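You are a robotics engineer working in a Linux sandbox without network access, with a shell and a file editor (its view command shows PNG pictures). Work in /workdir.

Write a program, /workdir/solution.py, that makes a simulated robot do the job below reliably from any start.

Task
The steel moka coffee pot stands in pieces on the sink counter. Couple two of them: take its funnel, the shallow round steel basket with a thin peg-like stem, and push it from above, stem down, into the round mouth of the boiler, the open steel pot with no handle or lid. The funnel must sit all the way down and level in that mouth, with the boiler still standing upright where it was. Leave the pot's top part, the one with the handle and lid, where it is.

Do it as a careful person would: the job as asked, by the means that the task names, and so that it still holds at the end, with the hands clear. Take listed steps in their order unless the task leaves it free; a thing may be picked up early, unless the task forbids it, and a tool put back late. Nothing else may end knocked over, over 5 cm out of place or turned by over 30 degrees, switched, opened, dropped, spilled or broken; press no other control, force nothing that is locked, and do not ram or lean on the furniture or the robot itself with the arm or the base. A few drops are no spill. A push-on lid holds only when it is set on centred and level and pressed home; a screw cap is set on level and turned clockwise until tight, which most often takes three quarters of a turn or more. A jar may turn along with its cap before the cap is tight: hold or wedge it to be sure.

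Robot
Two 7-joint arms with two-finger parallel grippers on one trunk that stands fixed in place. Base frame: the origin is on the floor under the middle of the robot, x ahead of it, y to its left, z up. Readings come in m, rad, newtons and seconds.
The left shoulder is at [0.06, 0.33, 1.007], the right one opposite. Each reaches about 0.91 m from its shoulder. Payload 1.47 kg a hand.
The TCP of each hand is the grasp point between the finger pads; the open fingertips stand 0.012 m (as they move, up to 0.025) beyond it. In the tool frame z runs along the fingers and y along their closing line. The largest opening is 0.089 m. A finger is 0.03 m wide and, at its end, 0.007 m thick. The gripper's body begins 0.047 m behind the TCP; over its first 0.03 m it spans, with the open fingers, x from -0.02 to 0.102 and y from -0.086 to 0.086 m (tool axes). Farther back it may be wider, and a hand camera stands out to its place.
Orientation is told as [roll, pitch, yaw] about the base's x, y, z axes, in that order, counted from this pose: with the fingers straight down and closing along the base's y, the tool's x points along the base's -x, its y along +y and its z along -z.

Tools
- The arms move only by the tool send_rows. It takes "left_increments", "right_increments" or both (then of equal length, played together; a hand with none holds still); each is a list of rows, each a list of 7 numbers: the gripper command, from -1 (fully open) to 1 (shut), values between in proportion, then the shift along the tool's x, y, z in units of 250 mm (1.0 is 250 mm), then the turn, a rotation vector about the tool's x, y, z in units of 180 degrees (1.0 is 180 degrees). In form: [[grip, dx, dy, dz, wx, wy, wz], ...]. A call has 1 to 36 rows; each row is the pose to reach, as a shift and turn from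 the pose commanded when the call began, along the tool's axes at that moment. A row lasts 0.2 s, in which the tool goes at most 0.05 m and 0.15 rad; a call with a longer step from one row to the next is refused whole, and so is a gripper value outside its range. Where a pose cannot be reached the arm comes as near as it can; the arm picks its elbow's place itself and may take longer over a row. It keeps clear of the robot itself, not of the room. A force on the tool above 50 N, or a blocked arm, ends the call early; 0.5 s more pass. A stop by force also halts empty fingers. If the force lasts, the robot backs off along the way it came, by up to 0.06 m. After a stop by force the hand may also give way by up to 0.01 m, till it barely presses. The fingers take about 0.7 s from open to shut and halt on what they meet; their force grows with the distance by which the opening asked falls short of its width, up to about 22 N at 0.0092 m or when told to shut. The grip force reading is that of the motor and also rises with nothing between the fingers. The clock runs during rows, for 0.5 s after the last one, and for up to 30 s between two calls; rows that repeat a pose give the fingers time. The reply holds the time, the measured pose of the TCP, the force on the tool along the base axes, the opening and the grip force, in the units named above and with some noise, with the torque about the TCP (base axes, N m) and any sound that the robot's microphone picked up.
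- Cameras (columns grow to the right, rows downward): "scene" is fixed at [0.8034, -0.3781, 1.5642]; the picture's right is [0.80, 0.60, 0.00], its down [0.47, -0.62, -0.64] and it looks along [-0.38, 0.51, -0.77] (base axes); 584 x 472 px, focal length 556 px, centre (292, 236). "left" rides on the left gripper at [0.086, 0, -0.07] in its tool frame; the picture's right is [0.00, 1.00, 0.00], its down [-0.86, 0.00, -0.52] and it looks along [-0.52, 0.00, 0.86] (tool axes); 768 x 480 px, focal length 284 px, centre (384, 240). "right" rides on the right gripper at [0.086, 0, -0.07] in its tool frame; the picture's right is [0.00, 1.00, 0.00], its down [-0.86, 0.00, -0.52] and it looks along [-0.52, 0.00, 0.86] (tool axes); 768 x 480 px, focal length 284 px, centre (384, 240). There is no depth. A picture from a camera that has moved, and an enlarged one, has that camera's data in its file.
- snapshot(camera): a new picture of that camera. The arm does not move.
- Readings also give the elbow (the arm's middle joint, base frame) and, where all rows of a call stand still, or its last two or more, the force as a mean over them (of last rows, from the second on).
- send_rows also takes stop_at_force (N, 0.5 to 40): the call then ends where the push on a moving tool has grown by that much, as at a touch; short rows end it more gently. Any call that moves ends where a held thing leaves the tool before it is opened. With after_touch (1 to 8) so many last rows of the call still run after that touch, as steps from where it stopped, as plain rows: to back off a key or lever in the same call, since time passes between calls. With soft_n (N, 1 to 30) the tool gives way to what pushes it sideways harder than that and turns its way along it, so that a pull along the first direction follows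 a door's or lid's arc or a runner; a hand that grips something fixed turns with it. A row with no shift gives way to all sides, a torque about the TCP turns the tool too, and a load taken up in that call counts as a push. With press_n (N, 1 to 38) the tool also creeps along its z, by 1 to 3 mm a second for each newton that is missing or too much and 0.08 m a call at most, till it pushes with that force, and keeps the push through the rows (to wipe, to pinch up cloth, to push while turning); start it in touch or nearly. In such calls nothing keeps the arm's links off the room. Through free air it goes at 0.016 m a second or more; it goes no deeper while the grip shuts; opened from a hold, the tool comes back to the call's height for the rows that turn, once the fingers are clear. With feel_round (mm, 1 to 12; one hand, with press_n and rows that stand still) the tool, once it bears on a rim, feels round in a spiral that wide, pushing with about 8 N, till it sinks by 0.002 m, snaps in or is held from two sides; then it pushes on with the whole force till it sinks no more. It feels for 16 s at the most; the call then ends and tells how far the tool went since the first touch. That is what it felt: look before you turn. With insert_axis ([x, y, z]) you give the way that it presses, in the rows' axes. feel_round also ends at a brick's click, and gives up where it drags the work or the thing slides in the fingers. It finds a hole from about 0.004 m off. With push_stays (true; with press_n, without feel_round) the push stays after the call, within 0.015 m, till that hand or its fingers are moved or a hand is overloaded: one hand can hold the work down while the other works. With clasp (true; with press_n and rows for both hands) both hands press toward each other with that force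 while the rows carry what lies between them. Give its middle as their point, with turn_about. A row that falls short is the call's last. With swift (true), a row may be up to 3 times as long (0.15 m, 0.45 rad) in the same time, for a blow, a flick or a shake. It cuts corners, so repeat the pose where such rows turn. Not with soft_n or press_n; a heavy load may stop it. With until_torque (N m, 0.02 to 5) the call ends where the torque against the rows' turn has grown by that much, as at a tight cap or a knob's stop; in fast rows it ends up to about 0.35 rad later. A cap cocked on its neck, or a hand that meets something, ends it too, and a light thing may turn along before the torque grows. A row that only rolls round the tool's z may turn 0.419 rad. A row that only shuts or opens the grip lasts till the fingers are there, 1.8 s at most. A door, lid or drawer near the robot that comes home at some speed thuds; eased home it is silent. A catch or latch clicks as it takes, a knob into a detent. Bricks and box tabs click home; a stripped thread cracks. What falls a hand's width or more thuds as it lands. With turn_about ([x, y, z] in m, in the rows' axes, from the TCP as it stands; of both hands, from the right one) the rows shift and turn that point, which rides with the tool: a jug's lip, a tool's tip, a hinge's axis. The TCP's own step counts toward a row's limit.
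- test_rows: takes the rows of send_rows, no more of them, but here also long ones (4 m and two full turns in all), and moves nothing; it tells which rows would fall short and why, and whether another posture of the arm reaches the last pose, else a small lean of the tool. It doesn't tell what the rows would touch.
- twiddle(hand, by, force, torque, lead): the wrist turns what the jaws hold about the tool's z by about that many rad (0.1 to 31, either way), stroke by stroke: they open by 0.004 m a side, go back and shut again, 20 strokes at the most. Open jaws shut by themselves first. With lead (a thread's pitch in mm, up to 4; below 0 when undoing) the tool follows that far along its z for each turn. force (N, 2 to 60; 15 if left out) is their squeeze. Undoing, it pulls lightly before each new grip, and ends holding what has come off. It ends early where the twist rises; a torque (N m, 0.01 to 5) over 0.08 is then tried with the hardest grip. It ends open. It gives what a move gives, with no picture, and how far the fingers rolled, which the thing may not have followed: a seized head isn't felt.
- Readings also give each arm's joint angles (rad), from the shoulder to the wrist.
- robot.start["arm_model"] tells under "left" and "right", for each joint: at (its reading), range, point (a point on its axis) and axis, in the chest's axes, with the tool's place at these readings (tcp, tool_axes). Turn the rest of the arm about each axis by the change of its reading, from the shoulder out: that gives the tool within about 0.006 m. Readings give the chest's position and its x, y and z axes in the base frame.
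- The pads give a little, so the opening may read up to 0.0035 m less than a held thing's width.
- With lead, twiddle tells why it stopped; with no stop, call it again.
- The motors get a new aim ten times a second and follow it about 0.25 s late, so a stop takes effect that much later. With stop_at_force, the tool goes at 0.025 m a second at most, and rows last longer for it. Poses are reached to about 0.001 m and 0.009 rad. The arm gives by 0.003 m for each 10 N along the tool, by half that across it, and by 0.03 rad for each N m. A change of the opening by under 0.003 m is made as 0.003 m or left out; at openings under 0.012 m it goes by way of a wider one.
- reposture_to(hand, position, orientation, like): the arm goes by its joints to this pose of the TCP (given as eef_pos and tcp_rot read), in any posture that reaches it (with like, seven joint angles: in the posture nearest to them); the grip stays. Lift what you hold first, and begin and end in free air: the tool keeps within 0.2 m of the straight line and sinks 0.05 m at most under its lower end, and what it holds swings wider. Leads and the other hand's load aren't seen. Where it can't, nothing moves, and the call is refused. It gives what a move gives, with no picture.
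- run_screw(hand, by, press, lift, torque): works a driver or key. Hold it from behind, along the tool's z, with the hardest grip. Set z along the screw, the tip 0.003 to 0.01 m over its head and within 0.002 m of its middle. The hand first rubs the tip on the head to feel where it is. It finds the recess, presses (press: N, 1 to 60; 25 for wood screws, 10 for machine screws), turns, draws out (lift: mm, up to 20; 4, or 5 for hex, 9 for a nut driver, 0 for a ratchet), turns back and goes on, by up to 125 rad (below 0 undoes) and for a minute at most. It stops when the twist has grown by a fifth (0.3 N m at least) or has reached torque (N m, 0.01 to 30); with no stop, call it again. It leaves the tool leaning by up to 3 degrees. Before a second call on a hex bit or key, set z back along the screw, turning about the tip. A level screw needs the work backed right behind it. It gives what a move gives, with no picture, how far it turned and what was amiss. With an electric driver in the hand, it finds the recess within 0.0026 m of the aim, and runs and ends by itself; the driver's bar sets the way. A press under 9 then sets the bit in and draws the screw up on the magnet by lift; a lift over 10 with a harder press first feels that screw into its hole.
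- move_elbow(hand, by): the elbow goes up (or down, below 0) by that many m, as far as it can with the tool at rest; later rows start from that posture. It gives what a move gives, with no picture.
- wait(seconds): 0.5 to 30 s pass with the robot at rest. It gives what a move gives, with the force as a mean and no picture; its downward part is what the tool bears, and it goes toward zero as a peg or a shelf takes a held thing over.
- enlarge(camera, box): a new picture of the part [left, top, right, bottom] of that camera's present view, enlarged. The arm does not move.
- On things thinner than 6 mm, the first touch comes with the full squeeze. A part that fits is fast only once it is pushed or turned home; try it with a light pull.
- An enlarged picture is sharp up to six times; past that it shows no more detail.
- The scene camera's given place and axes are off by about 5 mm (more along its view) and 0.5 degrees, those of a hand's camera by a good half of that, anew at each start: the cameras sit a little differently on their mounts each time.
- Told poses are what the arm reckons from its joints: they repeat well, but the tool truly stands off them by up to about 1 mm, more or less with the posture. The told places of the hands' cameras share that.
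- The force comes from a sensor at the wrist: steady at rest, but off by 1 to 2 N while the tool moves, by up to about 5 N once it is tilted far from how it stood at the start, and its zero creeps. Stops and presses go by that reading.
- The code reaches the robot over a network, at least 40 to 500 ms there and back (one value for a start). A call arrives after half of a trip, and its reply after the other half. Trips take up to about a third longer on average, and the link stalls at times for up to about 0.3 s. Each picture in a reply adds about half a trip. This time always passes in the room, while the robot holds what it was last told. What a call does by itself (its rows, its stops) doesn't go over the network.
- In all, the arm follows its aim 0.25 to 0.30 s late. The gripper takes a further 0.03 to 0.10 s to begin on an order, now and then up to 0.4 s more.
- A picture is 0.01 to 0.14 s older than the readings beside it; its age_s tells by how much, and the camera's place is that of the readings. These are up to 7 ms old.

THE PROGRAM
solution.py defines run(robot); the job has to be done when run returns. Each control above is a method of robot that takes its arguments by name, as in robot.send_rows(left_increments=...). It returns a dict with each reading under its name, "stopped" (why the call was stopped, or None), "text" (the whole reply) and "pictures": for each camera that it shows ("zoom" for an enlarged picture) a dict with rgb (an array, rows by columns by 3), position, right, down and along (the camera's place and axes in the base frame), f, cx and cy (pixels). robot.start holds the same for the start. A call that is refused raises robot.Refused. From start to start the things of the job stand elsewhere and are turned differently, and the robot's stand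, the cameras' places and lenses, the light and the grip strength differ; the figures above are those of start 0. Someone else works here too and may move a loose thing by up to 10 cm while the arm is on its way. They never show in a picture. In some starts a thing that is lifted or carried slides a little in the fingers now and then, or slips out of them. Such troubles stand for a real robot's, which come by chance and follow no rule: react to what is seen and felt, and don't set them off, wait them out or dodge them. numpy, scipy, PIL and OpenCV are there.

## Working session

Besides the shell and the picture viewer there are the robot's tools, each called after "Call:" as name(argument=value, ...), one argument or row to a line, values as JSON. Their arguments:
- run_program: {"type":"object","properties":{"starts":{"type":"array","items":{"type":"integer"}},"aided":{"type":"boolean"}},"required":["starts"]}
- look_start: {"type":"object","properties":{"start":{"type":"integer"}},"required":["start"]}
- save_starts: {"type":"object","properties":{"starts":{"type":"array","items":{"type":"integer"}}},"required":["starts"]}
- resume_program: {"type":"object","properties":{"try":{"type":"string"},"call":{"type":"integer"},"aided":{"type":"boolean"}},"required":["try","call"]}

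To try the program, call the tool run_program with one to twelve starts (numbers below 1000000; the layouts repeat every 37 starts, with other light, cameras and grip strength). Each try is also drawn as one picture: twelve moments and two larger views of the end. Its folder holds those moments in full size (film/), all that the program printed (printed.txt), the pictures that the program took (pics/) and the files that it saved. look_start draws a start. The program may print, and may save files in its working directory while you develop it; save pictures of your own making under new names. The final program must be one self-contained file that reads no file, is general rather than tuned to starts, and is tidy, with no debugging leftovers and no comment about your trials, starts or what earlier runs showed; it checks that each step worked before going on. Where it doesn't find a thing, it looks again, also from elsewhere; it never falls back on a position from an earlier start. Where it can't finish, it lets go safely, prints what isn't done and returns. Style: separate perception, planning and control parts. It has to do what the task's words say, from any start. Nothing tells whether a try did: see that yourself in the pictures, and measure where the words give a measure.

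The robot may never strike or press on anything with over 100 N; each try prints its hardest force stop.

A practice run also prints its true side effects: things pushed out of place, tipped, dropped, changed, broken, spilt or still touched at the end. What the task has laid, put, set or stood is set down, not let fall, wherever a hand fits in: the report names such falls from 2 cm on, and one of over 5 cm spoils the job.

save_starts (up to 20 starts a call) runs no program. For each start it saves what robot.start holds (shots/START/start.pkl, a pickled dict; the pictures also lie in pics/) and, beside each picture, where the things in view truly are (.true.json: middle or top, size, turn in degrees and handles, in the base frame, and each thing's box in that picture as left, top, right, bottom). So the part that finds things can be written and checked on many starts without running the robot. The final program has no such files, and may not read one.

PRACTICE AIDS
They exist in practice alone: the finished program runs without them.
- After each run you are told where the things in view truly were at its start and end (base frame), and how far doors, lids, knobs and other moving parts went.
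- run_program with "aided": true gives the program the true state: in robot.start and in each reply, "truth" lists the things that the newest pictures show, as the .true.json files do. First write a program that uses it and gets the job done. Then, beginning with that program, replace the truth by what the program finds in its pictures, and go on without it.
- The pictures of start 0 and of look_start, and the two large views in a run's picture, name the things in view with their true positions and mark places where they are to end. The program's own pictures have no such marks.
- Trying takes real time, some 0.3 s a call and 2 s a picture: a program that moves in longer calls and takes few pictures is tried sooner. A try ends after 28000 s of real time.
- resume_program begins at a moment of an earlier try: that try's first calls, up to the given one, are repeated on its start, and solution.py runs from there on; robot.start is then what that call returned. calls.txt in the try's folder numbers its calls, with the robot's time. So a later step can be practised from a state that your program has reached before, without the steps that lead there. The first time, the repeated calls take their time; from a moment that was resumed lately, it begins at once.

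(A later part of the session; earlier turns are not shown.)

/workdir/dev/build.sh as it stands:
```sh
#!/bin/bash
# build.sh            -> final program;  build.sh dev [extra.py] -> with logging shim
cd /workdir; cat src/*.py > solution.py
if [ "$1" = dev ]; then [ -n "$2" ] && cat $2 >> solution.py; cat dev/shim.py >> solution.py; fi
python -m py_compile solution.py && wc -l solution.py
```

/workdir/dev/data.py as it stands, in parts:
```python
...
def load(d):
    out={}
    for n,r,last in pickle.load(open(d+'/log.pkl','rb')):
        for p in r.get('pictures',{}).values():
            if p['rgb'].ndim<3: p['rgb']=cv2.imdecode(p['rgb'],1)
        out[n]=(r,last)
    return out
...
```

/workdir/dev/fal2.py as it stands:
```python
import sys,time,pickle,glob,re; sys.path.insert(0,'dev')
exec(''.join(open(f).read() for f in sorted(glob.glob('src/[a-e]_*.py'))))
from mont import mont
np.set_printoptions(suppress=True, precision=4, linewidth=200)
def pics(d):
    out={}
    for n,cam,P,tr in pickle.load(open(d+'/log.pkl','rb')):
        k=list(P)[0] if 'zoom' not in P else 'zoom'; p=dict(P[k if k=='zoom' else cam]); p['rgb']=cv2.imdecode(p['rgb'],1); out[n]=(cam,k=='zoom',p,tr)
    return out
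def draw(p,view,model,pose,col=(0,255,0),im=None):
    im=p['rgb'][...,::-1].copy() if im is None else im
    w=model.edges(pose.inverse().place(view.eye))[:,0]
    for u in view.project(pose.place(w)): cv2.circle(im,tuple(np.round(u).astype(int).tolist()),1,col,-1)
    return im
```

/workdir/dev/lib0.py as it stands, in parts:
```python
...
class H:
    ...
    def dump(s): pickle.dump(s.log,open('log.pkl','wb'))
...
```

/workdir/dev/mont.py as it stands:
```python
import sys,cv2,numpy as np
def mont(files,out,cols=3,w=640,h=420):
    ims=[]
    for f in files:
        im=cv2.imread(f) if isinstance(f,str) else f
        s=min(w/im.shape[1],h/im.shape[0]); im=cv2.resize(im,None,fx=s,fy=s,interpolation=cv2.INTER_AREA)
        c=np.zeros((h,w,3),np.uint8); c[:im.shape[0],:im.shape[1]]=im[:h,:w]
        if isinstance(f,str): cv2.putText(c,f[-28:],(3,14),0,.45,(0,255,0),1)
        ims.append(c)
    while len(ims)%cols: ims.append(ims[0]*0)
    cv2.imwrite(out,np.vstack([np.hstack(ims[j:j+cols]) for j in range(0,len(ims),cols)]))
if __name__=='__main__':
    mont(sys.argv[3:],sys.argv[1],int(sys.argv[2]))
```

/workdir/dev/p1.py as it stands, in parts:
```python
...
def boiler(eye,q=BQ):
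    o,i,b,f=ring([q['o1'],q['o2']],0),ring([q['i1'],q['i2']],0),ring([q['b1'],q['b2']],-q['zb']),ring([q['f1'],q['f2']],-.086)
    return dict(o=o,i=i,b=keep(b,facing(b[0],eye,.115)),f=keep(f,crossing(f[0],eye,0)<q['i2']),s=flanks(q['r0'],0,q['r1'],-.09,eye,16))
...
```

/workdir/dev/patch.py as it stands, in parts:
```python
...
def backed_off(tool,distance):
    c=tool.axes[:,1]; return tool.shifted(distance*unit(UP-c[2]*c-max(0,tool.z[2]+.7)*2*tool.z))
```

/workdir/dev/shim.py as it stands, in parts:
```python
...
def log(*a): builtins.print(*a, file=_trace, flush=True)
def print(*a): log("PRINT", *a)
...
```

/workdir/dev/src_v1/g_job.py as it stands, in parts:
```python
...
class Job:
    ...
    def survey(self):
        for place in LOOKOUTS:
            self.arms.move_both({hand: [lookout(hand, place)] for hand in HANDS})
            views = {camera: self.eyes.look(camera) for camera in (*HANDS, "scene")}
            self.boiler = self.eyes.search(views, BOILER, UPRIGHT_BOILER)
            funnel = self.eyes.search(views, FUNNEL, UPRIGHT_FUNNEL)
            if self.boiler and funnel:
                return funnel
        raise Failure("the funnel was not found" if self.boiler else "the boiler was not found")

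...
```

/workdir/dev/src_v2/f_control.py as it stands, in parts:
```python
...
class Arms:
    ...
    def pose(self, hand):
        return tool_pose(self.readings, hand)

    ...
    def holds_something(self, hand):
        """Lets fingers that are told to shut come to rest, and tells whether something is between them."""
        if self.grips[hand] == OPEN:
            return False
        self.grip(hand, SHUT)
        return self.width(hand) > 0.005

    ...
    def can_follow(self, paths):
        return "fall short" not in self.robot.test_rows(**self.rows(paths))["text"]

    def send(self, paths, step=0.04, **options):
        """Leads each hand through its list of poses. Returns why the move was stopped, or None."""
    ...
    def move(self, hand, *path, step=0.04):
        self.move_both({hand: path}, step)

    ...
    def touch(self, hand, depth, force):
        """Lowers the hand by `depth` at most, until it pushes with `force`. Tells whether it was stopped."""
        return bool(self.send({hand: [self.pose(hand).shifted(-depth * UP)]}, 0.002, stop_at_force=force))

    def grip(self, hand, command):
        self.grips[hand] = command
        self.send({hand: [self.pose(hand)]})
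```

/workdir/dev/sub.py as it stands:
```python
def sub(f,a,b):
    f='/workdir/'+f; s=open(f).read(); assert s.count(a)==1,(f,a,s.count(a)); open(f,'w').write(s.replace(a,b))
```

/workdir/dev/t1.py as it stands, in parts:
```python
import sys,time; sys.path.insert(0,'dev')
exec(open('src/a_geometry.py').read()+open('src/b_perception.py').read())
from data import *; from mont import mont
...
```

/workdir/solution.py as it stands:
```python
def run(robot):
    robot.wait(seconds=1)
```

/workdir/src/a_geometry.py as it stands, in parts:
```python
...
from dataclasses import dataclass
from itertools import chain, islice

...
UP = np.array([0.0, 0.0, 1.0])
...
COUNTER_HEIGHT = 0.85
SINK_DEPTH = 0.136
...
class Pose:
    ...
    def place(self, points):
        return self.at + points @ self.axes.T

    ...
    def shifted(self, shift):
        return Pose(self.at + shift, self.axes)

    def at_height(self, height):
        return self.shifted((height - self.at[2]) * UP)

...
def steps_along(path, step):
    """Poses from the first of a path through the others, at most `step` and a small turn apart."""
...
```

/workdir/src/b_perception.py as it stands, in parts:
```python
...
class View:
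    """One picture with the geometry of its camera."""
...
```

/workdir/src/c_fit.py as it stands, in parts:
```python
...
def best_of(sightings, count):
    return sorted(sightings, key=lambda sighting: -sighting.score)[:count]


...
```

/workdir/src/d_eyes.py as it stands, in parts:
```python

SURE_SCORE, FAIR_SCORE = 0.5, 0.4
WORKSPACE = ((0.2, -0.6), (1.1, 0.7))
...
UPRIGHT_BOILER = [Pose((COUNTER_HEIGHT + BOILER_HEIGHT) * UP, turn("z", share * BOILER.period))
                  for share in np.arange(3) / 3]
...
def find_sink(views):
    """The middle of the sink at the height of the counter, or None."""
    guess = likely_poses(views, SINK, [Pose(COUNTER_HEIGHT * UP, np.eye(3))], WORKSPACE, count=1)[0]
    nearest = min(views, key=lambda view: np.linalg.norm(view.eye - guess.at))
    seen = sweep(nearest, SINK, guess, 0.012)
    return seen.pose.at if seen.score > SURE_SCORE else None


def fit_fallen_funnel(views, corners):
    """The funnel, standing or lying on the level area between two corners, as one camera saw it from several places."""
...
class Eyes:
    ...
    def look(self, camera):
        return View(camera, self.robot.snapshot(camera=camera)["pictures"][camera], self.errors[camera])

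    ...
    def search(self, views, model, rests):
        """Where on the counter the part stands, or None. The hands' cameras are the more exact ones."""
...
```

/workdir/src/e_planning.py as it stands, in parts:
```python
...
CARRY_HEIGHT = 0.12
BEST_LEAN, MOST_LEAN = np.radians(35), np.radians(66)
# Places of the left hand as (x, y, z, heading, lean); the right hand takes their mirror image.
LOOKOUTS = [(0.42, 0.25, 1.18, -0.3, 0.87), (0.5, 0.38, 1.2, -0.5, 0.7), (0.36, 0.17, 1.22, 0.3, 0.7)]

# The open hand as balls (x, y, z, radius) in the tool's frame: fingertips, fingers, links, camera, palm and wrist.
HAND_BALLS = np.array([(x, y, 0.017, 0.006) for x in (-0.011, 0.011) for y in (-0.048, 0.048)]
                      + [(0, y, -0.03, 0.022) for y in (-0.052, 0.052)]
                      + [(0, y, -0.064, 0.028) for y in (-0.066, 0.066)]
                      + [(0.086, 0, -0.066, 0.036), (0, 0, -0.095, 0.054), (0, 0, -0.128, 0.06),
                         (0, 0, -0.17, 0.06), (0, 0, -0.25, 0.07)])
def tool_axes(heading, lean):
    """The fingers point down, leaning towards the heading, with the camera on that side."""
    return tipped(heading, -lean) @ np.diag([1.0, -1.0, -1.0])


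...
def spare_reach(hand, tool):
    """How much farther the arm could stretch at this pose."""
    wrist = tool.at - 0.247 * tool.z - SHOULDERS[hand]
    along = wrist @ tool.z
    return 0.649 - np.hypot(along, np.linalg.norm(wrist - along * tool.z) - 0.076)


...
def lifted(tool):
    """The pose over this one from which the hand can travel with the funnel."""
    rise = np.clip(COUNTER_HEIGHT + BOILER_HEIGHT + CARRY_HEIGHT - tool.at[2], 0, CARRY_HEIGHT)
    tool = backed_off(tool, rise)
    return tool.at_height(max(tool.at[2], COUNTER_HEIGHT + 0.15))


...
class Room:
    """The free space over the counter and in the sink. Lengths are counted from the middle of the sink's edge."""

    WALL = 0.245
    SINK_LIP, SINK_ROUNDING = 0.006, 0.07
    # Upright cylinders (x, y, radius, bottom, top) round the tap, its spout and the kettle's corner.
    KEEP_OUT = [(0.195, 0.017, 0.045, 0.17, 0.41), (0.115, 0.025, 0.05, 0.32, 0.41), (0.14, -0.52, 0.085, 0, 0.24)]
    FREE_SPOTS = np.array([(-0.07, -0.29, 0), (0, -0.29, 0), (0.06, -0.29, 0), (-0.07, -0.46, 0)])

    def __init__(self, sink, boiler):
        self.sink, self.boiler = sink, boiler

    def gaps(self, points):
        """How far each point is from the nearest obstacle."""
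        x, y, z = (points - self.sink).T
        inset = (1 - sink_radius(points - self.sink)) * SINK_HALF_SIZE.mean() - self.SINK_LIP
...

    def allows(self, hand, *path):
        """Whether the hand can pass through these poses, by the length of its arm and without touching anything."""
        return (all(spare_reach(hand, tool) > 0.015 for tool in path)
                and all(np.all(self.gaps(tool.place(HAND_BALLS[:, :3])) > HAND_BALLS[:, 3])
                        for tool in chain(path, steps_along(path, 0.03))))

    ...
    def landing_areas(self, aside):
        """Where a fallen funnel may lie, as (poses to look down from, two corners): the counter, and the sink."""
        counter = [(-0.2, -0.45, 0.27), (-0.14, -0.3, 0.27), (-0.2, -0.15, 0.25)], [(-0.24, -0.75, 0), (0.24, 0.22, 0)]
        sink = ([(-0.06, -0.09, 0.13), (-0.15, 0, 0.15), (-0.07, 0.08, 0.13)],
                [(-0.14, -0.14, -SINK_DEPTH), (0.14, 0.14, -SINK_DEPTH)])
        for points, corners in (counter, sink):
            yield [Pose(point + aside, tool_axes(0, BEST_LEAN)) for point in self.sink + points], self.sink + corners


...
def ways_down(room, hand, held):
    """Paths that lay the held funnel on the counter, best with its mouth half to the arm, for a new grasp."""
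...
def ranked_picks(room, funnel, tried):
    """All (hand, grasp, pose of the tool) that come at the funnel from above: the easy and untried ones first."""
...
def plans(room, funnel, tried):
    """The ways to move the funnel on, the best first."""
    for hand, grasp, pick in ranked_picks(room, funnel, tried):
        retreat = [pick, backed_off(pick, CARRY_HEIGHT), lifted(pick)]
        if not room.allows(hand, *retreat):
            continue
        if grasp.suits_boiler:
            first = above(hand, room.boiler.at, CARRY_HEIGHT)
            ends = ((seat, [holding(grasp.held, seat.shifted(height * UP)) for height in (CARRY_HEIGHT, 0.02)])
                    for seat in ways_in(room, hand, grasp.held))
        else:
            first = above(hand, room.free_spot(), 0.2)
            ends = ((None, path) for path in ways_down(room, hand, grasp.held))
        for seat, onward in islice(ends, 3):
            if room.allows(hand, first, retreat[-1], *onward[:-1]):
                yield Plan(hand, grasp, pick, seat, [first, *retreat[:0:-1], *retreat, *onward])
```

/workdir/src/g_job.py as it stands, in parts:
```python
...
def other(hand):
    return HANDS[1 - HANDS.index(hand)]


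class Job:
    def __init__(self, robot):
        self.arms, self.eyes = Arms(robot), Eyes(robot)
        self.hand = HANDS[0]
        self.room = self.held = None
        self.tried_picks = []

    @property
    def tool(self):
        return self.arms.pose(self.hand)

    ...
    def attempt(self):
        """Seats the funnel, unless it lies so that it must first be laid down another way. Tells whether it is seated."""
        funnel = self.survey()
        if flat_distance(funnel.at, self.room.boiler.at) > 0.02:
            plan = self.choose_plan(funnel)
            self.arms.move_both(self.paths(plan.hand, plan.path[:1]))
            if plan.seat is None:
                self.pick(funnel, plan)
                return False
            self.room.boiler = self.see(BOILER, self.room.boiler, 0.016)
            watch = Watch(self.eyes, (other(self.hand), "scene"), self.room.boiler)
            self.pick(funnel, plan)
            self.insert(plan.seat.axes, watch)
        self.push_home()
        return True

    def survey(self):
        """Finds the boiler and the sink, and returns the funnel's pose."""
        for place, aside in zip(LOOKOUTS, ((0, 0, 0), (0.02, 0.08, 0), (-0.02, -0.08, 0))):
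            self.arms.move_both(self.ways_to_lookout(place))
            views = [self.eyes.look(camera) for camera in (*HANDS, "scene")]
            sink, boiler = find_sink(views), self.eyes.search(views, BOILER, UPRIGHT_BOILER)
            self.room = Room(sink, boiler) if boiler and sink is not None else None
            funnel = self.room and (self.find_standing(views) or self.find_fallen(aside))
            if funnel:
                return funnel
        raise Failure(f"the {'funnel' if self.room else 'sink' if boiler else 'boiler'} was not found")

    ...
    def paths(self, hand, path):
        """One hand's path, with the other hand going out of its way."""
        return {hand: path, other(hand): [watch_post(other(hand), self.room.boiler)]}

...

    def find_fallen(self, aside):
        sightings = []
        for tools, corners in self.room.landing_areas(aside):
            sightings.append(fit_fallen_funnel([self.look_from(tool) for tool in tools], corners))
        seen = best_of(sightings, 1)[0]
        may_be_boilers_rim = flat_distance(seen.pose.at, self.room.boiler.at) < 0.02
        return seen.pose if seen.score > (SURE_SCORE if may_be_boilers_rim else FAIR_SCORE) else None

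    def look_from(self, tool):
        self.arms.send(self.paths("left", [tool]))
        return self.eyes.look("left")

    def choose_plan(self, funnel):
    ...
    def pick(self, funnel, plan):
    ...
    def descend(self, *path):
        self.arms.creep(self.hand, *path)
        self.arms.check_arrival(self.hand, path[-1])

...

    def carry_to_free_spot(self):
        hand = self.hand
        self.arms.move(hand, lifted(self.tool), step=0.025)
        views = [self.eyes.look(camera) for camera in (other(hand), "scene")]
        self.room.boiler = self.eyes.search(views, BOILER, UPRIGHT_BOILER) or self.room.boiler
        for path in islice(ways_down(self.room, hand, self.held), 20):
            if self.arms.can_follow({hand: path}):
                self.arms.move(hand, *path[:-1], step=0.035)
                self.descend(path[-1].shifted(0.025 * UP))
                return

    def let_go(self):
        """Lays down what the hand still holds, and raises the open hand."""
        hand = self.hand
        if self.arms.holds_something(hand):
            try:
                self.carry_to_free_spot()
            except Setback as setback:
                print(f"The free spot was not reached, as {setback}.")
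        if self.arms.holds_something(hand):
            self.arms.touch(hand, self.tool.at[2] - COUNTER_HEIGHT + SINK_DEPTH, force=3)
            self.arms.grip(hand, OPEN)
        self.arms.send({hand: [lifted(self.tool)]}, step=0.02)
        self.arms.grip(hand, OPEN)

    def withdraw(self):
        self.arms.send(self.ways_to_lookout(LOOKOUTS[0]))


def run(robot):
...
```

View /workdir/dev/o.png

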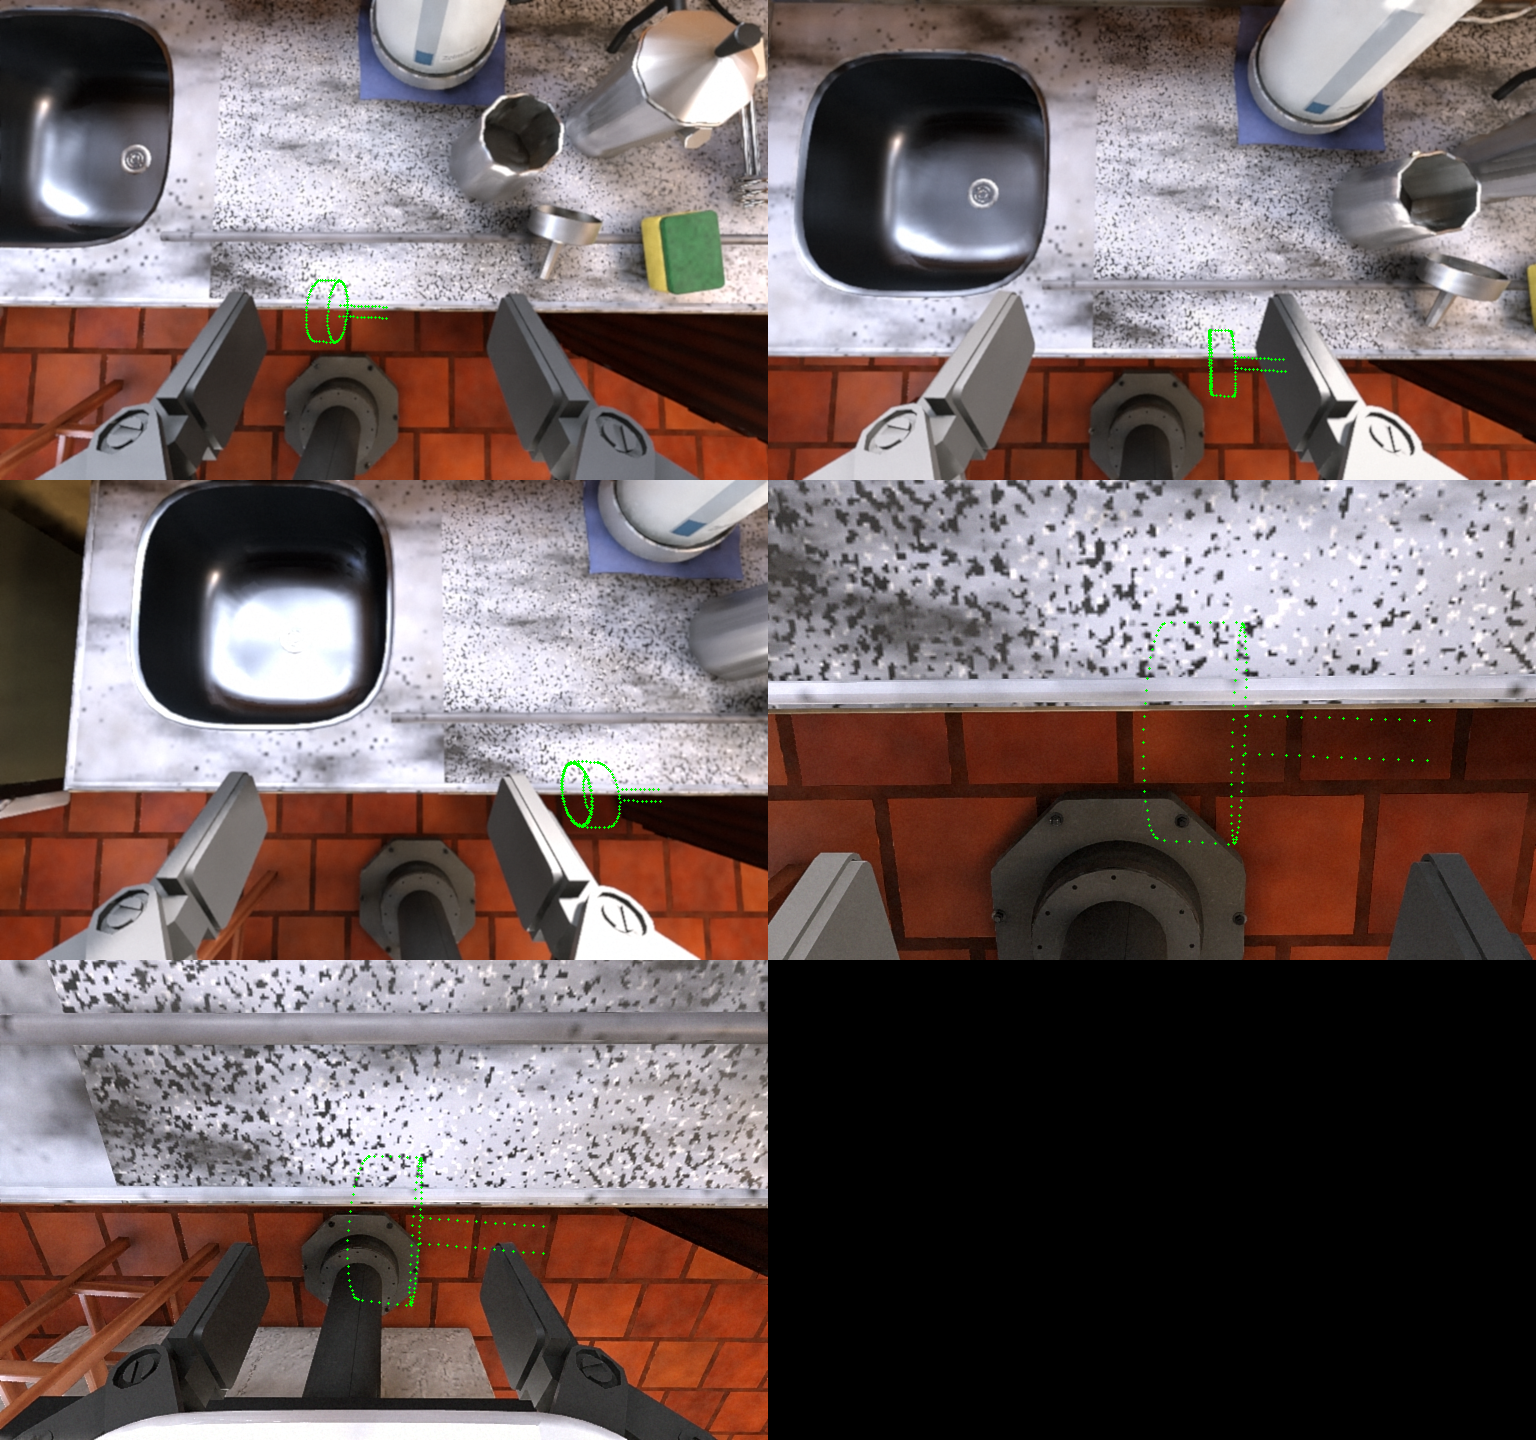

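```bash
cd /workdir && ls shots/0 shots/0/pics; python - <<'E'
import json,glob,numpy as np,collections
D=collections.defaultdict(list)
for s in range(37):
    T={}
    for f in glob.glob(f'shots/{s}/pics/*.true.json'):
        j=json.load(open(f)); j=j if isinstance(j,list) else j.get('things',j)
        for x in j:
            if 'centre' in x: T[x['name']]=x
    if s==0: print({k:(v['centre'],v.get('size')) for k,v in T.items()})
    ref=[k for k in T if 'kettle' in k]
    if not ref: print(s,'no ref',list(T)); continue
    r=np.array(T[ref[0]]['centre'])
    for k,v in T.items(): D[k].append(np.array(v['centre'])-r+[.783-.643,-.177-.343,0])
for k,v in D.items(): v=np.array(v); print(k,len(v),v.min(0).round(3),v.max(0).round(3))
E
```

```text
shots/0:
pics
start.pkl

shots/0/pics:
000_left.json
000_left.png
000_left.true.json
000_right.json
000_right.png
000_right.true.json
000_scene.json
000_scene.png
000_scene.true.json
{'moka funnel': ([0.673, 0.134, 0.893], [0.072, 0.072, 0.086]), 'moka pot': ([0.673, -0.131, 0.895], [0.109, 0.109, 0.09])}
0 no ref ['moka funnel', 'moka pot']
1 no ref ['moka funnel']
2 no ref ['moka funnel', 'moka pot', 'sponge', 'moka lid']
4 no ref ['moka funnel']
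5 no ref ['moka funnel', 'moka pot']
6 no ref ['moka funnel', 'moka pot', 'sponge']
7 no ref ['moka funnel', 'moka pot', 'sponge', 'moka lid', 'moka top']
8 no ref ['moka funnel', 'moka pot']
9 no ref ['moka funnel', 'sponge', 'moka pot', 'moka lid']
10 no ref ['moka funnel', 'moka pot', 'sponge', 'moka lid']
12 no ref ['moka funnel', 'moka pot', 'sponge', 'moka lid']
13 no ref ['moka funnel', 'moka pot', 'sponge', 'moka lid']
16 no ref ['moka funnel', 'moka pot', 'sponge', 'moka lid', 'moka top']
17 no ref ['moka funnel', 'sponge', 'moka pot']
18 no ref ['moka funnel', 'moka pot', 'sponge', 'moka lid']
19 no ref ['moka funnel', 'sponge']
20 no ref ['moka funnel', 'sponge', 'moka pot', 'moka lid']
22 no ref ['moka funnel', 'moka pot']
23 no ref ['moka funnel', 'sponge', 'moka pot']
24 no ref ['moka funnel', 'sponge', 'moka pot', 'moka lid']
26 no ref ['moka funnel', 'sponge', 'moka pot']
27 no ref ['moka funnel', 'moka pot']
31 no ref ['moka funnel', 'moka pot', 'sponge', 'moka lid', 'moka top']
32 no ref ['moka funnel', 'moka pot', 'sponge', 'moka lid', 'moka top']
33 no ref ['moka funnel', 'moka pot']
34 no ref ['moka funnel', 'moka pot', 'sponge', 'front right burner knob']
36 no ref ['moka funnel', 'moka pot', 'sponge', 'moka lid', 'moka top']
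moka funnel 10 [-0.024 -0.331 -0.172] [ 0.156 -0.231 -0.172]
moka pot 10 [-0.087 -0.558 -0.17 ] [-0.043 -0.334 -0.17 ]
moka lid 10 [ 0.006 -0.742 -0.089] [ 0.006 -0.742 -0.089]
sponge 8 [-0.163 -0.821 -0.195] [-0.163 -0.821 -0.195]
moka top 8 [ 0.031 -0.742 -0.156] [ 0.031 -0.742 -0.156]
kettle lid 10 [ 0.14 -0.52  0.  ] [ 0.14 -0.52  0.  ]
electric kettle 4 [ 0.145 -0.547 -0.099] [ 0.145 -0.547 -0.099]
kettle base 3 [ 0.138 -0.516 -0.203] [ 0.138 -0.516 -0.203]
blue cloth 3 [ 0.136 -0.517 -0.214] [ 0.136 -0.517 -0.214]
sink tap 3 [ 0.159  0.018 -0.012] [ 0.159  0.018 -0.012]
kettle switch 3 [ 0.158 -0.619 -0.176] [ 0.158 -0.619 -0.176]
kettle base cord 1 [ 0.215 -0.73  -0.189] [ 0.215 -0.73  -0.189]
immersion heater 1 [ 0.004 -0.922 -0.198] [ 0.004 -0.922 -0.198]
```

```bash
cd /workdir && cp -r src dev/src_v3 && cat dev/sub.py && python - <<'E'
exec(open('dev/sub.py').read())
f='src/e_planning.py'
sub(f,'''    # Upright cylinders (x, y, radius, bottom, top) round the tap, its spout and the kettle's corner.
    KEEP_OUT = [(0.195, 0.017, 0.045, 0.17, 0.41), (0.115, 0.025, 0.05, 0.32, 0.41), (0.14, -0.52, 0.085, 0, 0.24)]
''','''    # Upright cylinders (x, y, radius, bottom, top) round the tap, its spout, the kettle, the pot's top and the sponge.
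    KEEP_OUT = [(0.195, 0.017, 0.045, 0.17, 0.41), (0.115, 0.025, 0.05, 0.32, 0.41), (0.14, -0.52, 0.085, 0, 0.24),
                (0.015, -0.742, 0.07, 0, 0.16), (-0.163, -0.821, 0.05, 0, 0.035)]
    # Where a fallen funnel may lie: the hand that looks, the places it looks down from, and two corners.
    LANDING_AREAS = [
        ("left", [(-0.2, -0.45, 0.27), (-0.14, -0.3, 0.27), (-0.2, -0.15, 0.25)], [(-0.215, -0.58, 0), (0.24, 0.22, 0)]),
        ("left", [(-0.06, -0.09, 0.13), (-0.15, 0, 0.15), (-0.07, 0.08, 0.13)],
         [(-0.14, -0.14, -SINK_DEPTH), (0.14, 0.14, -SINK_DEPTH)]),
        ("right", [(-0.2, -0.75, 0.27), (-0.14, -0.62, 0.28), (-0.2, -0.5, 0.27)], [(-0.215, -0.9, 0), (0.1, -0.48, 0)])]
''')
sub(f,'''        """Where a fallen funnel may lie, as (poses to look down from, two corners): the counter, and the sink."""
        counter = [(-0.2, -0.45, 0.27), (-0.14, -0.3, 0.27), (-0.2, -0.15, 0.25)], [(-0.24, -0.75, 0), (0.24, 0.22, 0)]
        sink = ([(-0.06, -0.09, 0.13), (-0.15, 0, 0.15), (-0.07, 0.08, 0.13)],
                [(-0.14, -0.14, -SINK_DEPTH), (0.14, 0.14, -SINK_DEPTH)])
        for points, corners in (counter, sink):
            yield [Pose(point + aside, tool_axes(0, BEST_LEAN)) for point in self.sink + points], self.sink + corners
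''','''        """For each area the hand, its poses for the pictures (moved aside as asked) and the two corners."""
        for hand, points, corners in self.LANDING_AREAS:
            tools = [Pose(point + aside, tool_axes(0, BEST_LEAN)) for point in self.sink + points]
            yield hand, tools, self.sink + corners
''')
sub(f,'COUNTER_HEIGHT + 0.15))','COUNTER_HEIGHT + 0.13))')
sub(f,'''LOOKOUTS = [(0.42, 0.25, 1.18, -0.3, 0.87), (0.5, 0.38, 1.2, -0.5, 0.7), (0.36, 0.17, 1.22, 0.3, 0.7)]
''','''LOOKOUTS = [(0.42, 0.25, 1.18, -0.3, 0.87), (0.5, 0.38, 1.2, -0.5, 0.7), (0.36, 0.17, 1.22, 0.3, 0.7)]
# Shifts that give each new search for a fallen funnel other views than the one before.
SIDESTEPS = [(0, 0, 0), (0.02, 0.05, 0), (-0.02, -0.05, 0), (0.03, -0.02, 0.01)]
''')
sub('src/a_geometry.py','from itertools import chain, islice','from itertools import chain, cycle, islice')
sub('src/d_eyes.py','SURE_SCORE, FAIR_SCORE = 0.5, 0.4','CLEAR_SCORE, SURE_SCORE, FAIR_SCORE = 0.6, 0.5, 0.4')
f='src/g_job.py'
sub(f,'''        self.tried_picks = []
''','''        self.tried_picks = []
        self.sidesteps = cycle(SIDESTEPS)
''')
sub(f,'''                self.pick(funnel, plan)
                return False
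''','''                self.pick(funnel, plan)
                self.lay_down()
                return False
''')
sub(f,'''        for place, aside in zip(LOOKOUTS, ((0, 0, 0), (0.02, 0.08, 0), (-0.02, -0.08, 0))):
''','''        for place in LOOKOUTS:
''')
sub(f,'self.find_fallen(aside))','self.find_fallen())')
sub(f,'''    def find_fallen(self, aside):
        sightings = []
        for tools, corners in self.room.landing_areas(aside):
            sightings.append(fit_fallen_funnel([self.look_from(tool) for tool in tools], corners))
        seen = best_of(sightings, 1)[0]
''','''    def find_fallen(self):
        """The search from near by, for a funnel that stands or lies anywhere on the counter or in the sink."""
        sightings = []
        for hand, tools, corners in self.room.landing_areas(next(self.sidesteps)):
            sightings.append(fit_fallen_funnel([self.look_from(hand, tool) for tool in tools], corners))
            if sightings[-1].score > CLEAR_SCORE:
                break
        seen = best_of(sightings, 1)[0]
''')
sub(f,'''    def look_from(self, tool):
        self.arms.send(self.paths("left", [tool]))
        return self.eyes.look("left")
''','''    def look_from(self, hand, tool):
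        self.arms.send(self.paths(hand, [tool]))
        return self.eyes.look(hand)
''')
s=open(f).read(); a=s.index('    def carry_to_free_spot'); b=s.index('    def withdraw')
s=s[:a]+'''    def carry_to_free_spot(self):
        for path in islice(ways_down(self.room, self.hand, self.held), 20):
            if self.arms.can_follow({self.hand: path}):
                self.arms.move(self.hand, *path[:-1], step=0.035)
                self.descend(path[-1].shifted(0.025 * UP))
                return

    def lay_down(self):
        """Lowers the held funnel until it bears on something, at the free spot if the hand can get there."""
        try:
            self.carry_to_free_spot()
        except Setback as setback:
            print(f"The free spot was not reached, as {setback}.")
        if self.arms.holds_something(self.hand):
            self.arms.touch(self.hand, self.tool.at[2] - COUNTER_HEIGHT + SINK_DEPTH, force=3)
            self.arms.grip(self.hand, OPEN)

    def let_go(self):
        """Lays down what the hand still holds, and raises the open hand."""
        hand = self.hand
        if self.arms.holds_something(hand):
            self.arms.send({hand: [lifted(self.tool)]}, step=0.025)
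            views = [self.eyes.look(camera) for camera in (other(hand), "scene")]
            self.room.boiler = self.eyes.search(views, BOILER, UPRIGHT_BOILER) or self.room.boiler
            self.lay_down()
        self.arms.send({hand: [lifted(self.tool)]}, step=0.02)
        self.arms.grip(hand, OPEN)

'''+s[b:]
open(f,'w').write(s)
E
cat dev/t9.py
```

```text
def sub(f,a,b):
    f='/workdir/'+f; s=open(f).read(); assert s.count(a)==1,(f,a,s.count(a)); open(f,'w').write(s.replace(a,b))
exec(open('dev/fal.py').read())
rng=np.random.default_rng(int(sys.argv[1])); mode=sys.argv[2]
from collections import Counter; cnt=Counter()
for k in range(int(sys.argv[3])):
    sh=np.array([rng.choice([-.15,-.1,0,.05,.1,.1,.15,.15]),rng.uniform(-.05,.15),0]); sink=sh+[.643,.343,.85]
    b=Pose(sh+[rng.uniform(.56,.61),rng.uniform(-.26,.01),.94],np.eye(3))
    while True:
        if 'sink' in mode: p=sink+[*rng.uniform(-.08,.08,2),-.136]
        else: p=sh+[rng.uniform(.52,.8 if sh[0]<.11 else .76),rng.uniform(-.03,.13),.85]
        if flat_distance(p,b.at)>.125: break
    h=rng.uniform(-np.pi,np.pi); f=resting_funnel(p,h,{'u':0,'l':LYING_TILT,'d':np.pi}[mode[0]]); t=time.time()
    P=next(plans(Room(sink,b),f,[]),None)
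    kind='none' if not P else 'direct' if P.seat else 'stem' if P.grasp.width<.02 else 'pinch' if P.grasp.width<.03 else 'basket'; cnt[kind]+=1
    if len(sys.argv)>4 or not P: print(sh[0],(p-sh)[:2].round(2),int(np.degrees(h)),kind,*( [P.hand,'alpha',int(np.degrees(np.arctan2(P.grasp.held.z[0],-P.grasp.held.z[2]))),'head',int(np.degrees(np.arctan2(P.pick.axes[0,1],-P.pick.axes[1,1]))),'lean',int(np.degrees(np.arcsin(P.pick.axes[2,0])))] if P else []),f'{time.time()-t:.1f}s')
print(mode,cnt)
```

```bash
cd /workdir && grep -n "FALLEN\|PLAN\|PRINT\|see " runs/024_start139/trace.txt | tail -8 | cut -c1-200; cat > dev/t21.py <<'E'
exec(open('dev/fal2.py').read())
P=pics('runs/024_start139'); ks=sorted(P)[-3:]; print([(k,P[k][0],P[k][1]) for k in sorted(P)[-14:]])
V=[View(P[k][0],P[k][2],np.zeros(3)) for k in ks]
ks0=[k for k in sorted(P) if not P[k][1]][-9:-6]; sink=find_sink([View(P[k][0],P[k][2],np.zeros(3)) for k in ks0]); print('sink',sink)
s=fit_fallen_funnel(V,sink+np.array(Room.LANDING_AREAS[1][2])); print(s.score,s.pose.at-sink,s.pose.z)
b=Pose(np.array(P[ks[0]][3]['p']['centre'])+[0,0,.045],np.eye(3)); pickle.dump((sink,b.at,s.pose.at,s.pose.axes),open('dev/c139.pkl','wb'))
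mont([draw(P[k][2],v,FUNNEL,s.pose) for k,v in zip(ks,V)],'dev/o.png',3,512,320)
R=Room(sink,b); out=[]
for hand,g,pick in ranked_picks(R,s.pose,[]):
    path=[pick,backed_off(pick,CARRY_HEIGHT),lifted(pick)]
    if min(spare_reach(hand,t) for t in path)<.015: continue
    G=np.array([R.gaps(t.place(HAND_BALLS[:,:3]))-HAND_BALLS[:,3] for t in chain(path,steps_along(path,.03))])
    out.append((round(G.min()*1e3,1),int(G.min(0).argmin()),hand,g.suits_boiler,g.width,int(np.degrees(np.arctan2(g.held.z[0],-g.held.z[2])))))
for o in sorted(out,reverse=True)[:12]: print(o)
E
python dev/t21.py
```

```text
57:    64 see left funnel 0.8 [0.6208 0.34   0.7566] tilt 64.5 err [-0.2  0.5  0.1]
61:PRINT Looking again, as a move was stopped: stopped in row 5 (left hand): the held thing left the tool; the commanded pose is now the measured one.
68:    76 see left boiler 0.92 [ 0.6015 -0.0725  0.9362] tilt 0.0 err [ 1.5  0.5 -3.8]
69:    77 see right boiler 0.88 [ 0.5993 -0.0719  0.939 ] tilt 0.0 err [-0.7  1.1 -1. ]
70:    78 see scene boiler 0.63 [ 0.5999 -0.072   0.9386] tilt 0.0 err [-0.1  1.  -1.4]
77:FALLEN 0.44 [ 0.6004 -0.0661  0.9414] tilt 10 err 370
84:FALLEN 0.72 [0.6224 0.2689 0.7549] tilt 70 err 0
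85:PRINT Not done: the funnel is not seated in the boiler, as no hand can take it where it is.
[(62, 'left', False), (64, 'left', False), (73, 'left', False), (74, 'right', False), (75, 'scene', False), (76, 'left', True), (77, 'right', True), (78, 'scene', True), (80, 'left', False), (82, 'left', False), (84, 'left', False), (86, 'left', False), (88, 'left', False), (90, 'left', False)]
sink [0.647 0.35  0.85 ]
0.7192568182945251 [-0.0243 -0.0779 -0.0918] [0.9242 0.1543 0.3494]
(np.float64(0.8), 2, 'left', True, 0.069, 65)
(np.float64(0.0), 2, 'left', True, 0.069, 59)
(np.float64(-2.2), 7, 'left', True, 0.069, 65)
(np.float64(-3.7), 2, 'left', False, 0.069, 65)
(np.float64(-3.7), 1, 'left', False, 0.069, -65)
(np.float64(-4.0), 0, 'left', False, 0.069, 70)
(np.float64(-4.1), 7, 'left', False, 0.069, 59)
(np.float64(-4.1), 6, 'left', False, 0.069, -59)
(np.float64(-4.4), 7, 'left', False, 0.069, 65)
(np.float64(-4.4), 6, 'left', False, 0.069, -65)
(np.float64(-4.5), 2, 'left', False, 0.069, 59)
(np.float64(-4.5), 1, 'left', False, 0.069, -59)
```

```bash
cd /workdir && python - <<'E'
exec(open('dev/sub.py').read())
f='src/e_planning.py'
sub(f,'''    def allows(self, hand, *path):
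        """Whether the hand can pass through these poses, by the length of its arm and without touching anything."""
        return (all(spare_reach(hand, tool) > 0.015 for tool in path)
                and all(np.all(self.gaps(tool.place(HAND_BALLS[:, :3])) > HAND_BALLS[:, 3])
''','''    def allows(self, hand, *path, slack=0.0):
        """Whether the arm reaches these poses, with the hand's balls nowhere deeper than `slack` in an obstacle."""
        return (all(spare_reach(hand, tool) > 0.015 for tool in path)
                and all(np.all(self.gaps(tool.place(HAND_BALLS[:, :3])) > HAND_BALLS[:, 3] - slack)
''')
sub(f,'''    """The ways to move the funnel on, the best first."""
    for hand, grasp, pick in ranked_picks(room, funnel, tried):
        retreat = [pick, backed_off(pick, CARRY_HEIGHT), lifted(pick)]
        if not room.allows(hand, *retreat):
''','''    """The ways to move the funnel on, the best first. Tight ones, for which the hand has to feel its way, come last."""
    for slack, (hand, grasp, pick) in product((0, 0.008), ranked_picks(room, funnel, tried)):
        retreat = [pick, backed_off(pick, CARRY_HEIGHT), lifted(pick)]
        if not room.allows(hand, *retreat, slack=slack):
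''')
sub('src/a_geometry.py','chain, cycle, islice','chain, cycle, islice, product')
E
(python dev/t9.py 1 lsink 40 & python dev/t9.py 2 l 40; wait) 2>&1 | tail -12; dev/build.sh dev
```

```text
0.15 [0.73 0.1 ] -161 none 0.2s
0.15 [0.75 0.08] 85 none 0.1s
0.1 [0.8  0.12] 175 none 0.1s
l Counter({'direct': 24, 'basket': 11, 'none': 3, 'pinch': 2})
0.15 [0.61 0.38] -20 none 1.4s
lsink Counter({'direct': 24, 'basket': 14, 'pinch': 1, 'none': 1})
1099 solution.py
```

```bash
cd /workdir && cat > dev/x9.py <<'E'

SAVE = False
_pick = Job.pick
def _shove(self, funnel, plan):
    Job.pick = _pick
    arms, hand, b = self.arms, self.hand, self.room.boiler.at; home = self.tool
    s = arms.robot.start; rng = np.random.default_rng(int(abs(s["left_eef_pos"][0] * 1e4 + s["right_eef_pos"][2] * 1e6)))
    d = rng.choice([0.006, 0.02, 0.05]); log("SHOVE", d)
    t = Pose(np.array([b[0] - 0.085, b[1], 0.895]), tool_axes(0, np.radians(55)))
    arms.grip(hand, SHUT); arms.send({hand: [t.at_height(1.06), t]}, 0.02)
    arms.send({hand: [t.shifted([0.012 + d, 0, 0])]}, 0.004); arms.send({hand: [t, t.at_height(1.06), home]}, 0.02); arms.grip(hand, OPEN)
    return _pick(self, funnel, plan)
Job.pick = _shove
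E
dev/build.sh dev dev/x9.py
```

```text
1112 solution.py
```

Call:
run_program(
  starts=[147,148,149,150],
  aided=true,
)

```text
start 147: the program ran to its end; ended at 172 s after 103 calls; force stops 0; side effects: none; picture: runs/028_start147/film.png
truly, at the start (base frame, m): moka funnel middle [0.652, -0.032, 0.893], turned -107.0 degrees; moka pot top [0.659, -0.166, 0.854], turned 81.0 degrees; moka pot middle [0.659, -0.166, 0.895], turned 81.0 degrees; sponge middle [0.531, -0.479, 0.87]; moka lid middle [0.7, -0.4, 0.976], turned to -0.0 degrees (shut 0.0, open 100.0)
truly, at the end (base frame, m): moka funnel middle [0.683, -0.168, 0.897], turned -107.0 degrees; moka pot top [0.683, -0.167, 0.854], turned 84.0 degrees; moka lid middle [0.7, -0.4, 0.976], turned to -0.0 degrees (shut 0.0, open 100.0); sponge middle [0.531, -0.479, 0.87]; moka pot middle [0.683, -0.167, 0.895], turned 84.0 degrees; moka top middle [0.725, -0.4, 0.909], turned 0.0 degrees; kettle lid middle [0.834, -0.179, 1.065], turned to -0.0 degrees (shut 0.0, open 82.0)
truly, parts that move: moka lid turns from 0 (shut) to 100 (open) degrees: -0 at the start, -0 to -0 on the way, -0 at the end; kettle lid turns from 0 (shut) to 82 (open) degrees: -0 at the start, -0 to -0 on the way, -0 at the end; kettle switch turns from 0 (shut) to 14 (open) degrees: 0 at the start, 0 to 0 on the way, 0 at the end; sink tap turns from 0 (shut) to 120 (open) degrees: 0 at the start, 0 to 0 on the way, 0 at the end

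start 148: the program ran to its end; ended at 211 s after 103 calls; force stops 0; side effects: moka pot was pushed out of place; picture: runs/028_start148/film.png
truly, at the start (base frame, m): moka funnel middle [0.673, 0.134, 0.893], turned -71.0 degrees; moka pot top [0.673, -0.131, 0.854], turned -10.0 degrees; moka pot middle [0.673, -0.131, 0.895], turned -10.0 degrees; sponge middle [0.581, -0.429, 0.87]
truly, at the end (base frame, m): moka funnel middle [0.725, -0.13, 0.897], turned -96.0 degrees; sponge middle [0.581, -0.429, 0.87]; moka lid middle [0.75, -0.35, 0.976], turned to -0.0 degrees (shut 0.0, open 100.0); moka pot middle [0.725, -0.13, 0.895], turned -15.0 degrees
truly, parts that move: moka lid turns from 0 (shut) to 100 (open) degrees: -0 at the start, -0 to -0 on the way, -0 at the end; kettle lid turns from 0 (shut) to 82 (open) degrees: -0 at the start, -0 to -0 on the way, -0 at the end; kettle switch turns from 0 (shut) to 14 (open) degrees: 0 at the start, 0 to 0 on the way, 0 at the end; sink tap turns from 0 (shut) to 120 (open) degrees: 0 at the start, 0 to 0 on the way, 0 at the end

start 149: the program ran to its end; ended at 213 s after 117 calls; force stops 0; side effects: none; picture: runs/028_start149/film.png
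truly, at the start (base frame, m): moka funnel middle [0.73, -0.053, 0.893], turned 158.0 degrees; moka pot top [0.708, -0.226, 0.854], turned 131.0 degrees; moka pot middle [0.708, -0.226, 0.895], turned 131.0 degrees; sponge middle [0.631, -0.479, 0.87]
truly, at the end (base frame, m): moka funnel middle [0.731, -0.225, 0.897], turned 117.0 degrees; moka pot top [0.729, -0.226, 0.854], turned 130.0 degrees; moka pot middle [0.729, -0.226, 0.895], turned 130.0 degrees; sponge middle [0.631, -0.479, 0.87]
truly, parts that move: moka lid turns from 0 (shut) to 100 (open) degrees: -0 at the start, -0 to -0 on the way, -0 at the end; kettle lid turns from 0 (shut) to 82 (open) degrees: -0 at the start, -0 to -0 on the way, -0 at the end; kettle switch turns from 0 (shut) to 14 (open) degrees: 0 at the start, 0 to 0 on the way, 0 at the end; sink tap turns from 0 (shut) to 120 (open) degrees: 0 at the start, 0 to 0 on the way, 0 at the end

start 150: the program ran to its end; ended at 912 s after 460 calls; force stops 0; side effects: moka pot was pushed out of place; picture: runs/028_start150/film.png
truly, at the start (base frame, m): moka funnel middle [0.727, 0.081, 0.893], turned -41.0 degrees; moka pot top [0.764, -0.222, 0.854], turned 1.0 degrees; front right burner knob middle [0.496, 0.885, 0.785], turned to 0.0 degrees (shut 0.0, open 160.0); burner cap middle [0.635, 0.95, 0.877], turned -90.0 degrees
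truly, at the end (base frame, m): moka funnel middle [0.815, -0.219, 0.897], turned -70.0 degrees; moka pot top [0.815, -0.22, 0.854], turned 3.0 degrees; sponge middle [0.631, -0.479, 0.87]
truly, parts that move: front right burner knob turns from 0 (shut) to 160 (open) degrees: 0 at the start, 0 to 0 on the way, 0 at the end; kettle lid turns from 0 (shut) to 82 (open) degrees: -0 at the start, -0 to -0 on the way, -0 at the end; moka lid turns from 0 (shut) to 100 (open) degrees: -0 at the start, -0 to -0 on the way, -0 at the end; kettle switch turns from 0 (shut) to 14 (open) degrees: 0 at the start, 0 to 0 on the way, 0 at the end; sink tap turns from 0 (shut) to 120 (open) degrees: 0 at the start, 0 to 0 on the way, 0 at the end
```

```bash
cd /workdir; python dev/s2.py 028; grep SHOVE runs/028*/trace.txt
```

```text
start147 t=172.2 r-direct a35 h29 l35 s0 @0.6,-0.03,0.94 t0 | !the boiler has been moved. |0.7* r-direct a35 h171 l-30 s0 @0.57,0.04,0.89 t65 |OK t0 dz2 dx1
start148 t=210.5 l-direct a35 h-15 l35 s0 @0.58,0.08,0.94 t0 | !the boiler has been moved. |0.64* l-direct a40 h111 l-25 s0 @0.58,0.06,0.89 t65 |OK t0 dz2 dx0
start149 t=213.1 r-direct a35 h29 l35 s0 @0.58,-0.06,0.93 t0 | !the boiler has been moved. |0.58*/0.33/0.37 r-direct a35 h168 l-29 s0 @0.57,0.05,0.89 t65 |OK t0 dz2 dx2
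start150 t=912.0 r-direct a35 h29 l35 s0 @0.58,0.08,0.93 t0 | !the boiler has been moved. |0.64* r-basket a-25 h-16 l41 s0 @0.58,0.05,0.89 t65 |0.65* r-basket a-5 h-19 l61 s0 @0.58,0.06,0.89 t65 | !the right hand fell short of its aim. |0.7* l-basket a-45 h-20 l20 s0 @0.58,0.06,0.89 t65 |0.62* l-basket a-29 h-71 l35 s0 @0.58,0.06,0.89 t65 |0.72* l-basket a-9 h-65 l55 s0 @0.57,0.05,0.89 t65 |0.7* r-basket a85 h106 l19 s13 @0.57,0.05,0.89 t65 | !the right hand fell short of its aim. |0.67* l-basket a0 h-60 l61 s13 @0.57,0.05,0.89 t65 |0.63* l-basket a-45 h-70 l19 s-13 @0.57,0.05,0.89 t65 |0.71* r-basket a105 h107 l39 s13 @0.57,0.05,0.89 t65 |0.62* l-basket a-15 h-82 l49 s0 @0.57,0.05,0.89 t65 |0.68* l-basket a-25 h-58 l38 s13 @0.57,0.05,0.89 t65 |0.62* l-basket a-65 h-78 l0 s-13 @0.58,0.06,0.89 t65 |0.69* r-direct a55 h99 l-4 s26 @0.57,0.03,0.89 t64 |OK t0 dz2 dx1
runs/028_start147/trace.txt:SHOVE 0.02
runs/028_start148/trace.txt:SHOVE 0.05
runs/028_start149/trace.txt:SHOVE 0.02
runs/028_start150/trace.txt:SHOVE 0.05
```

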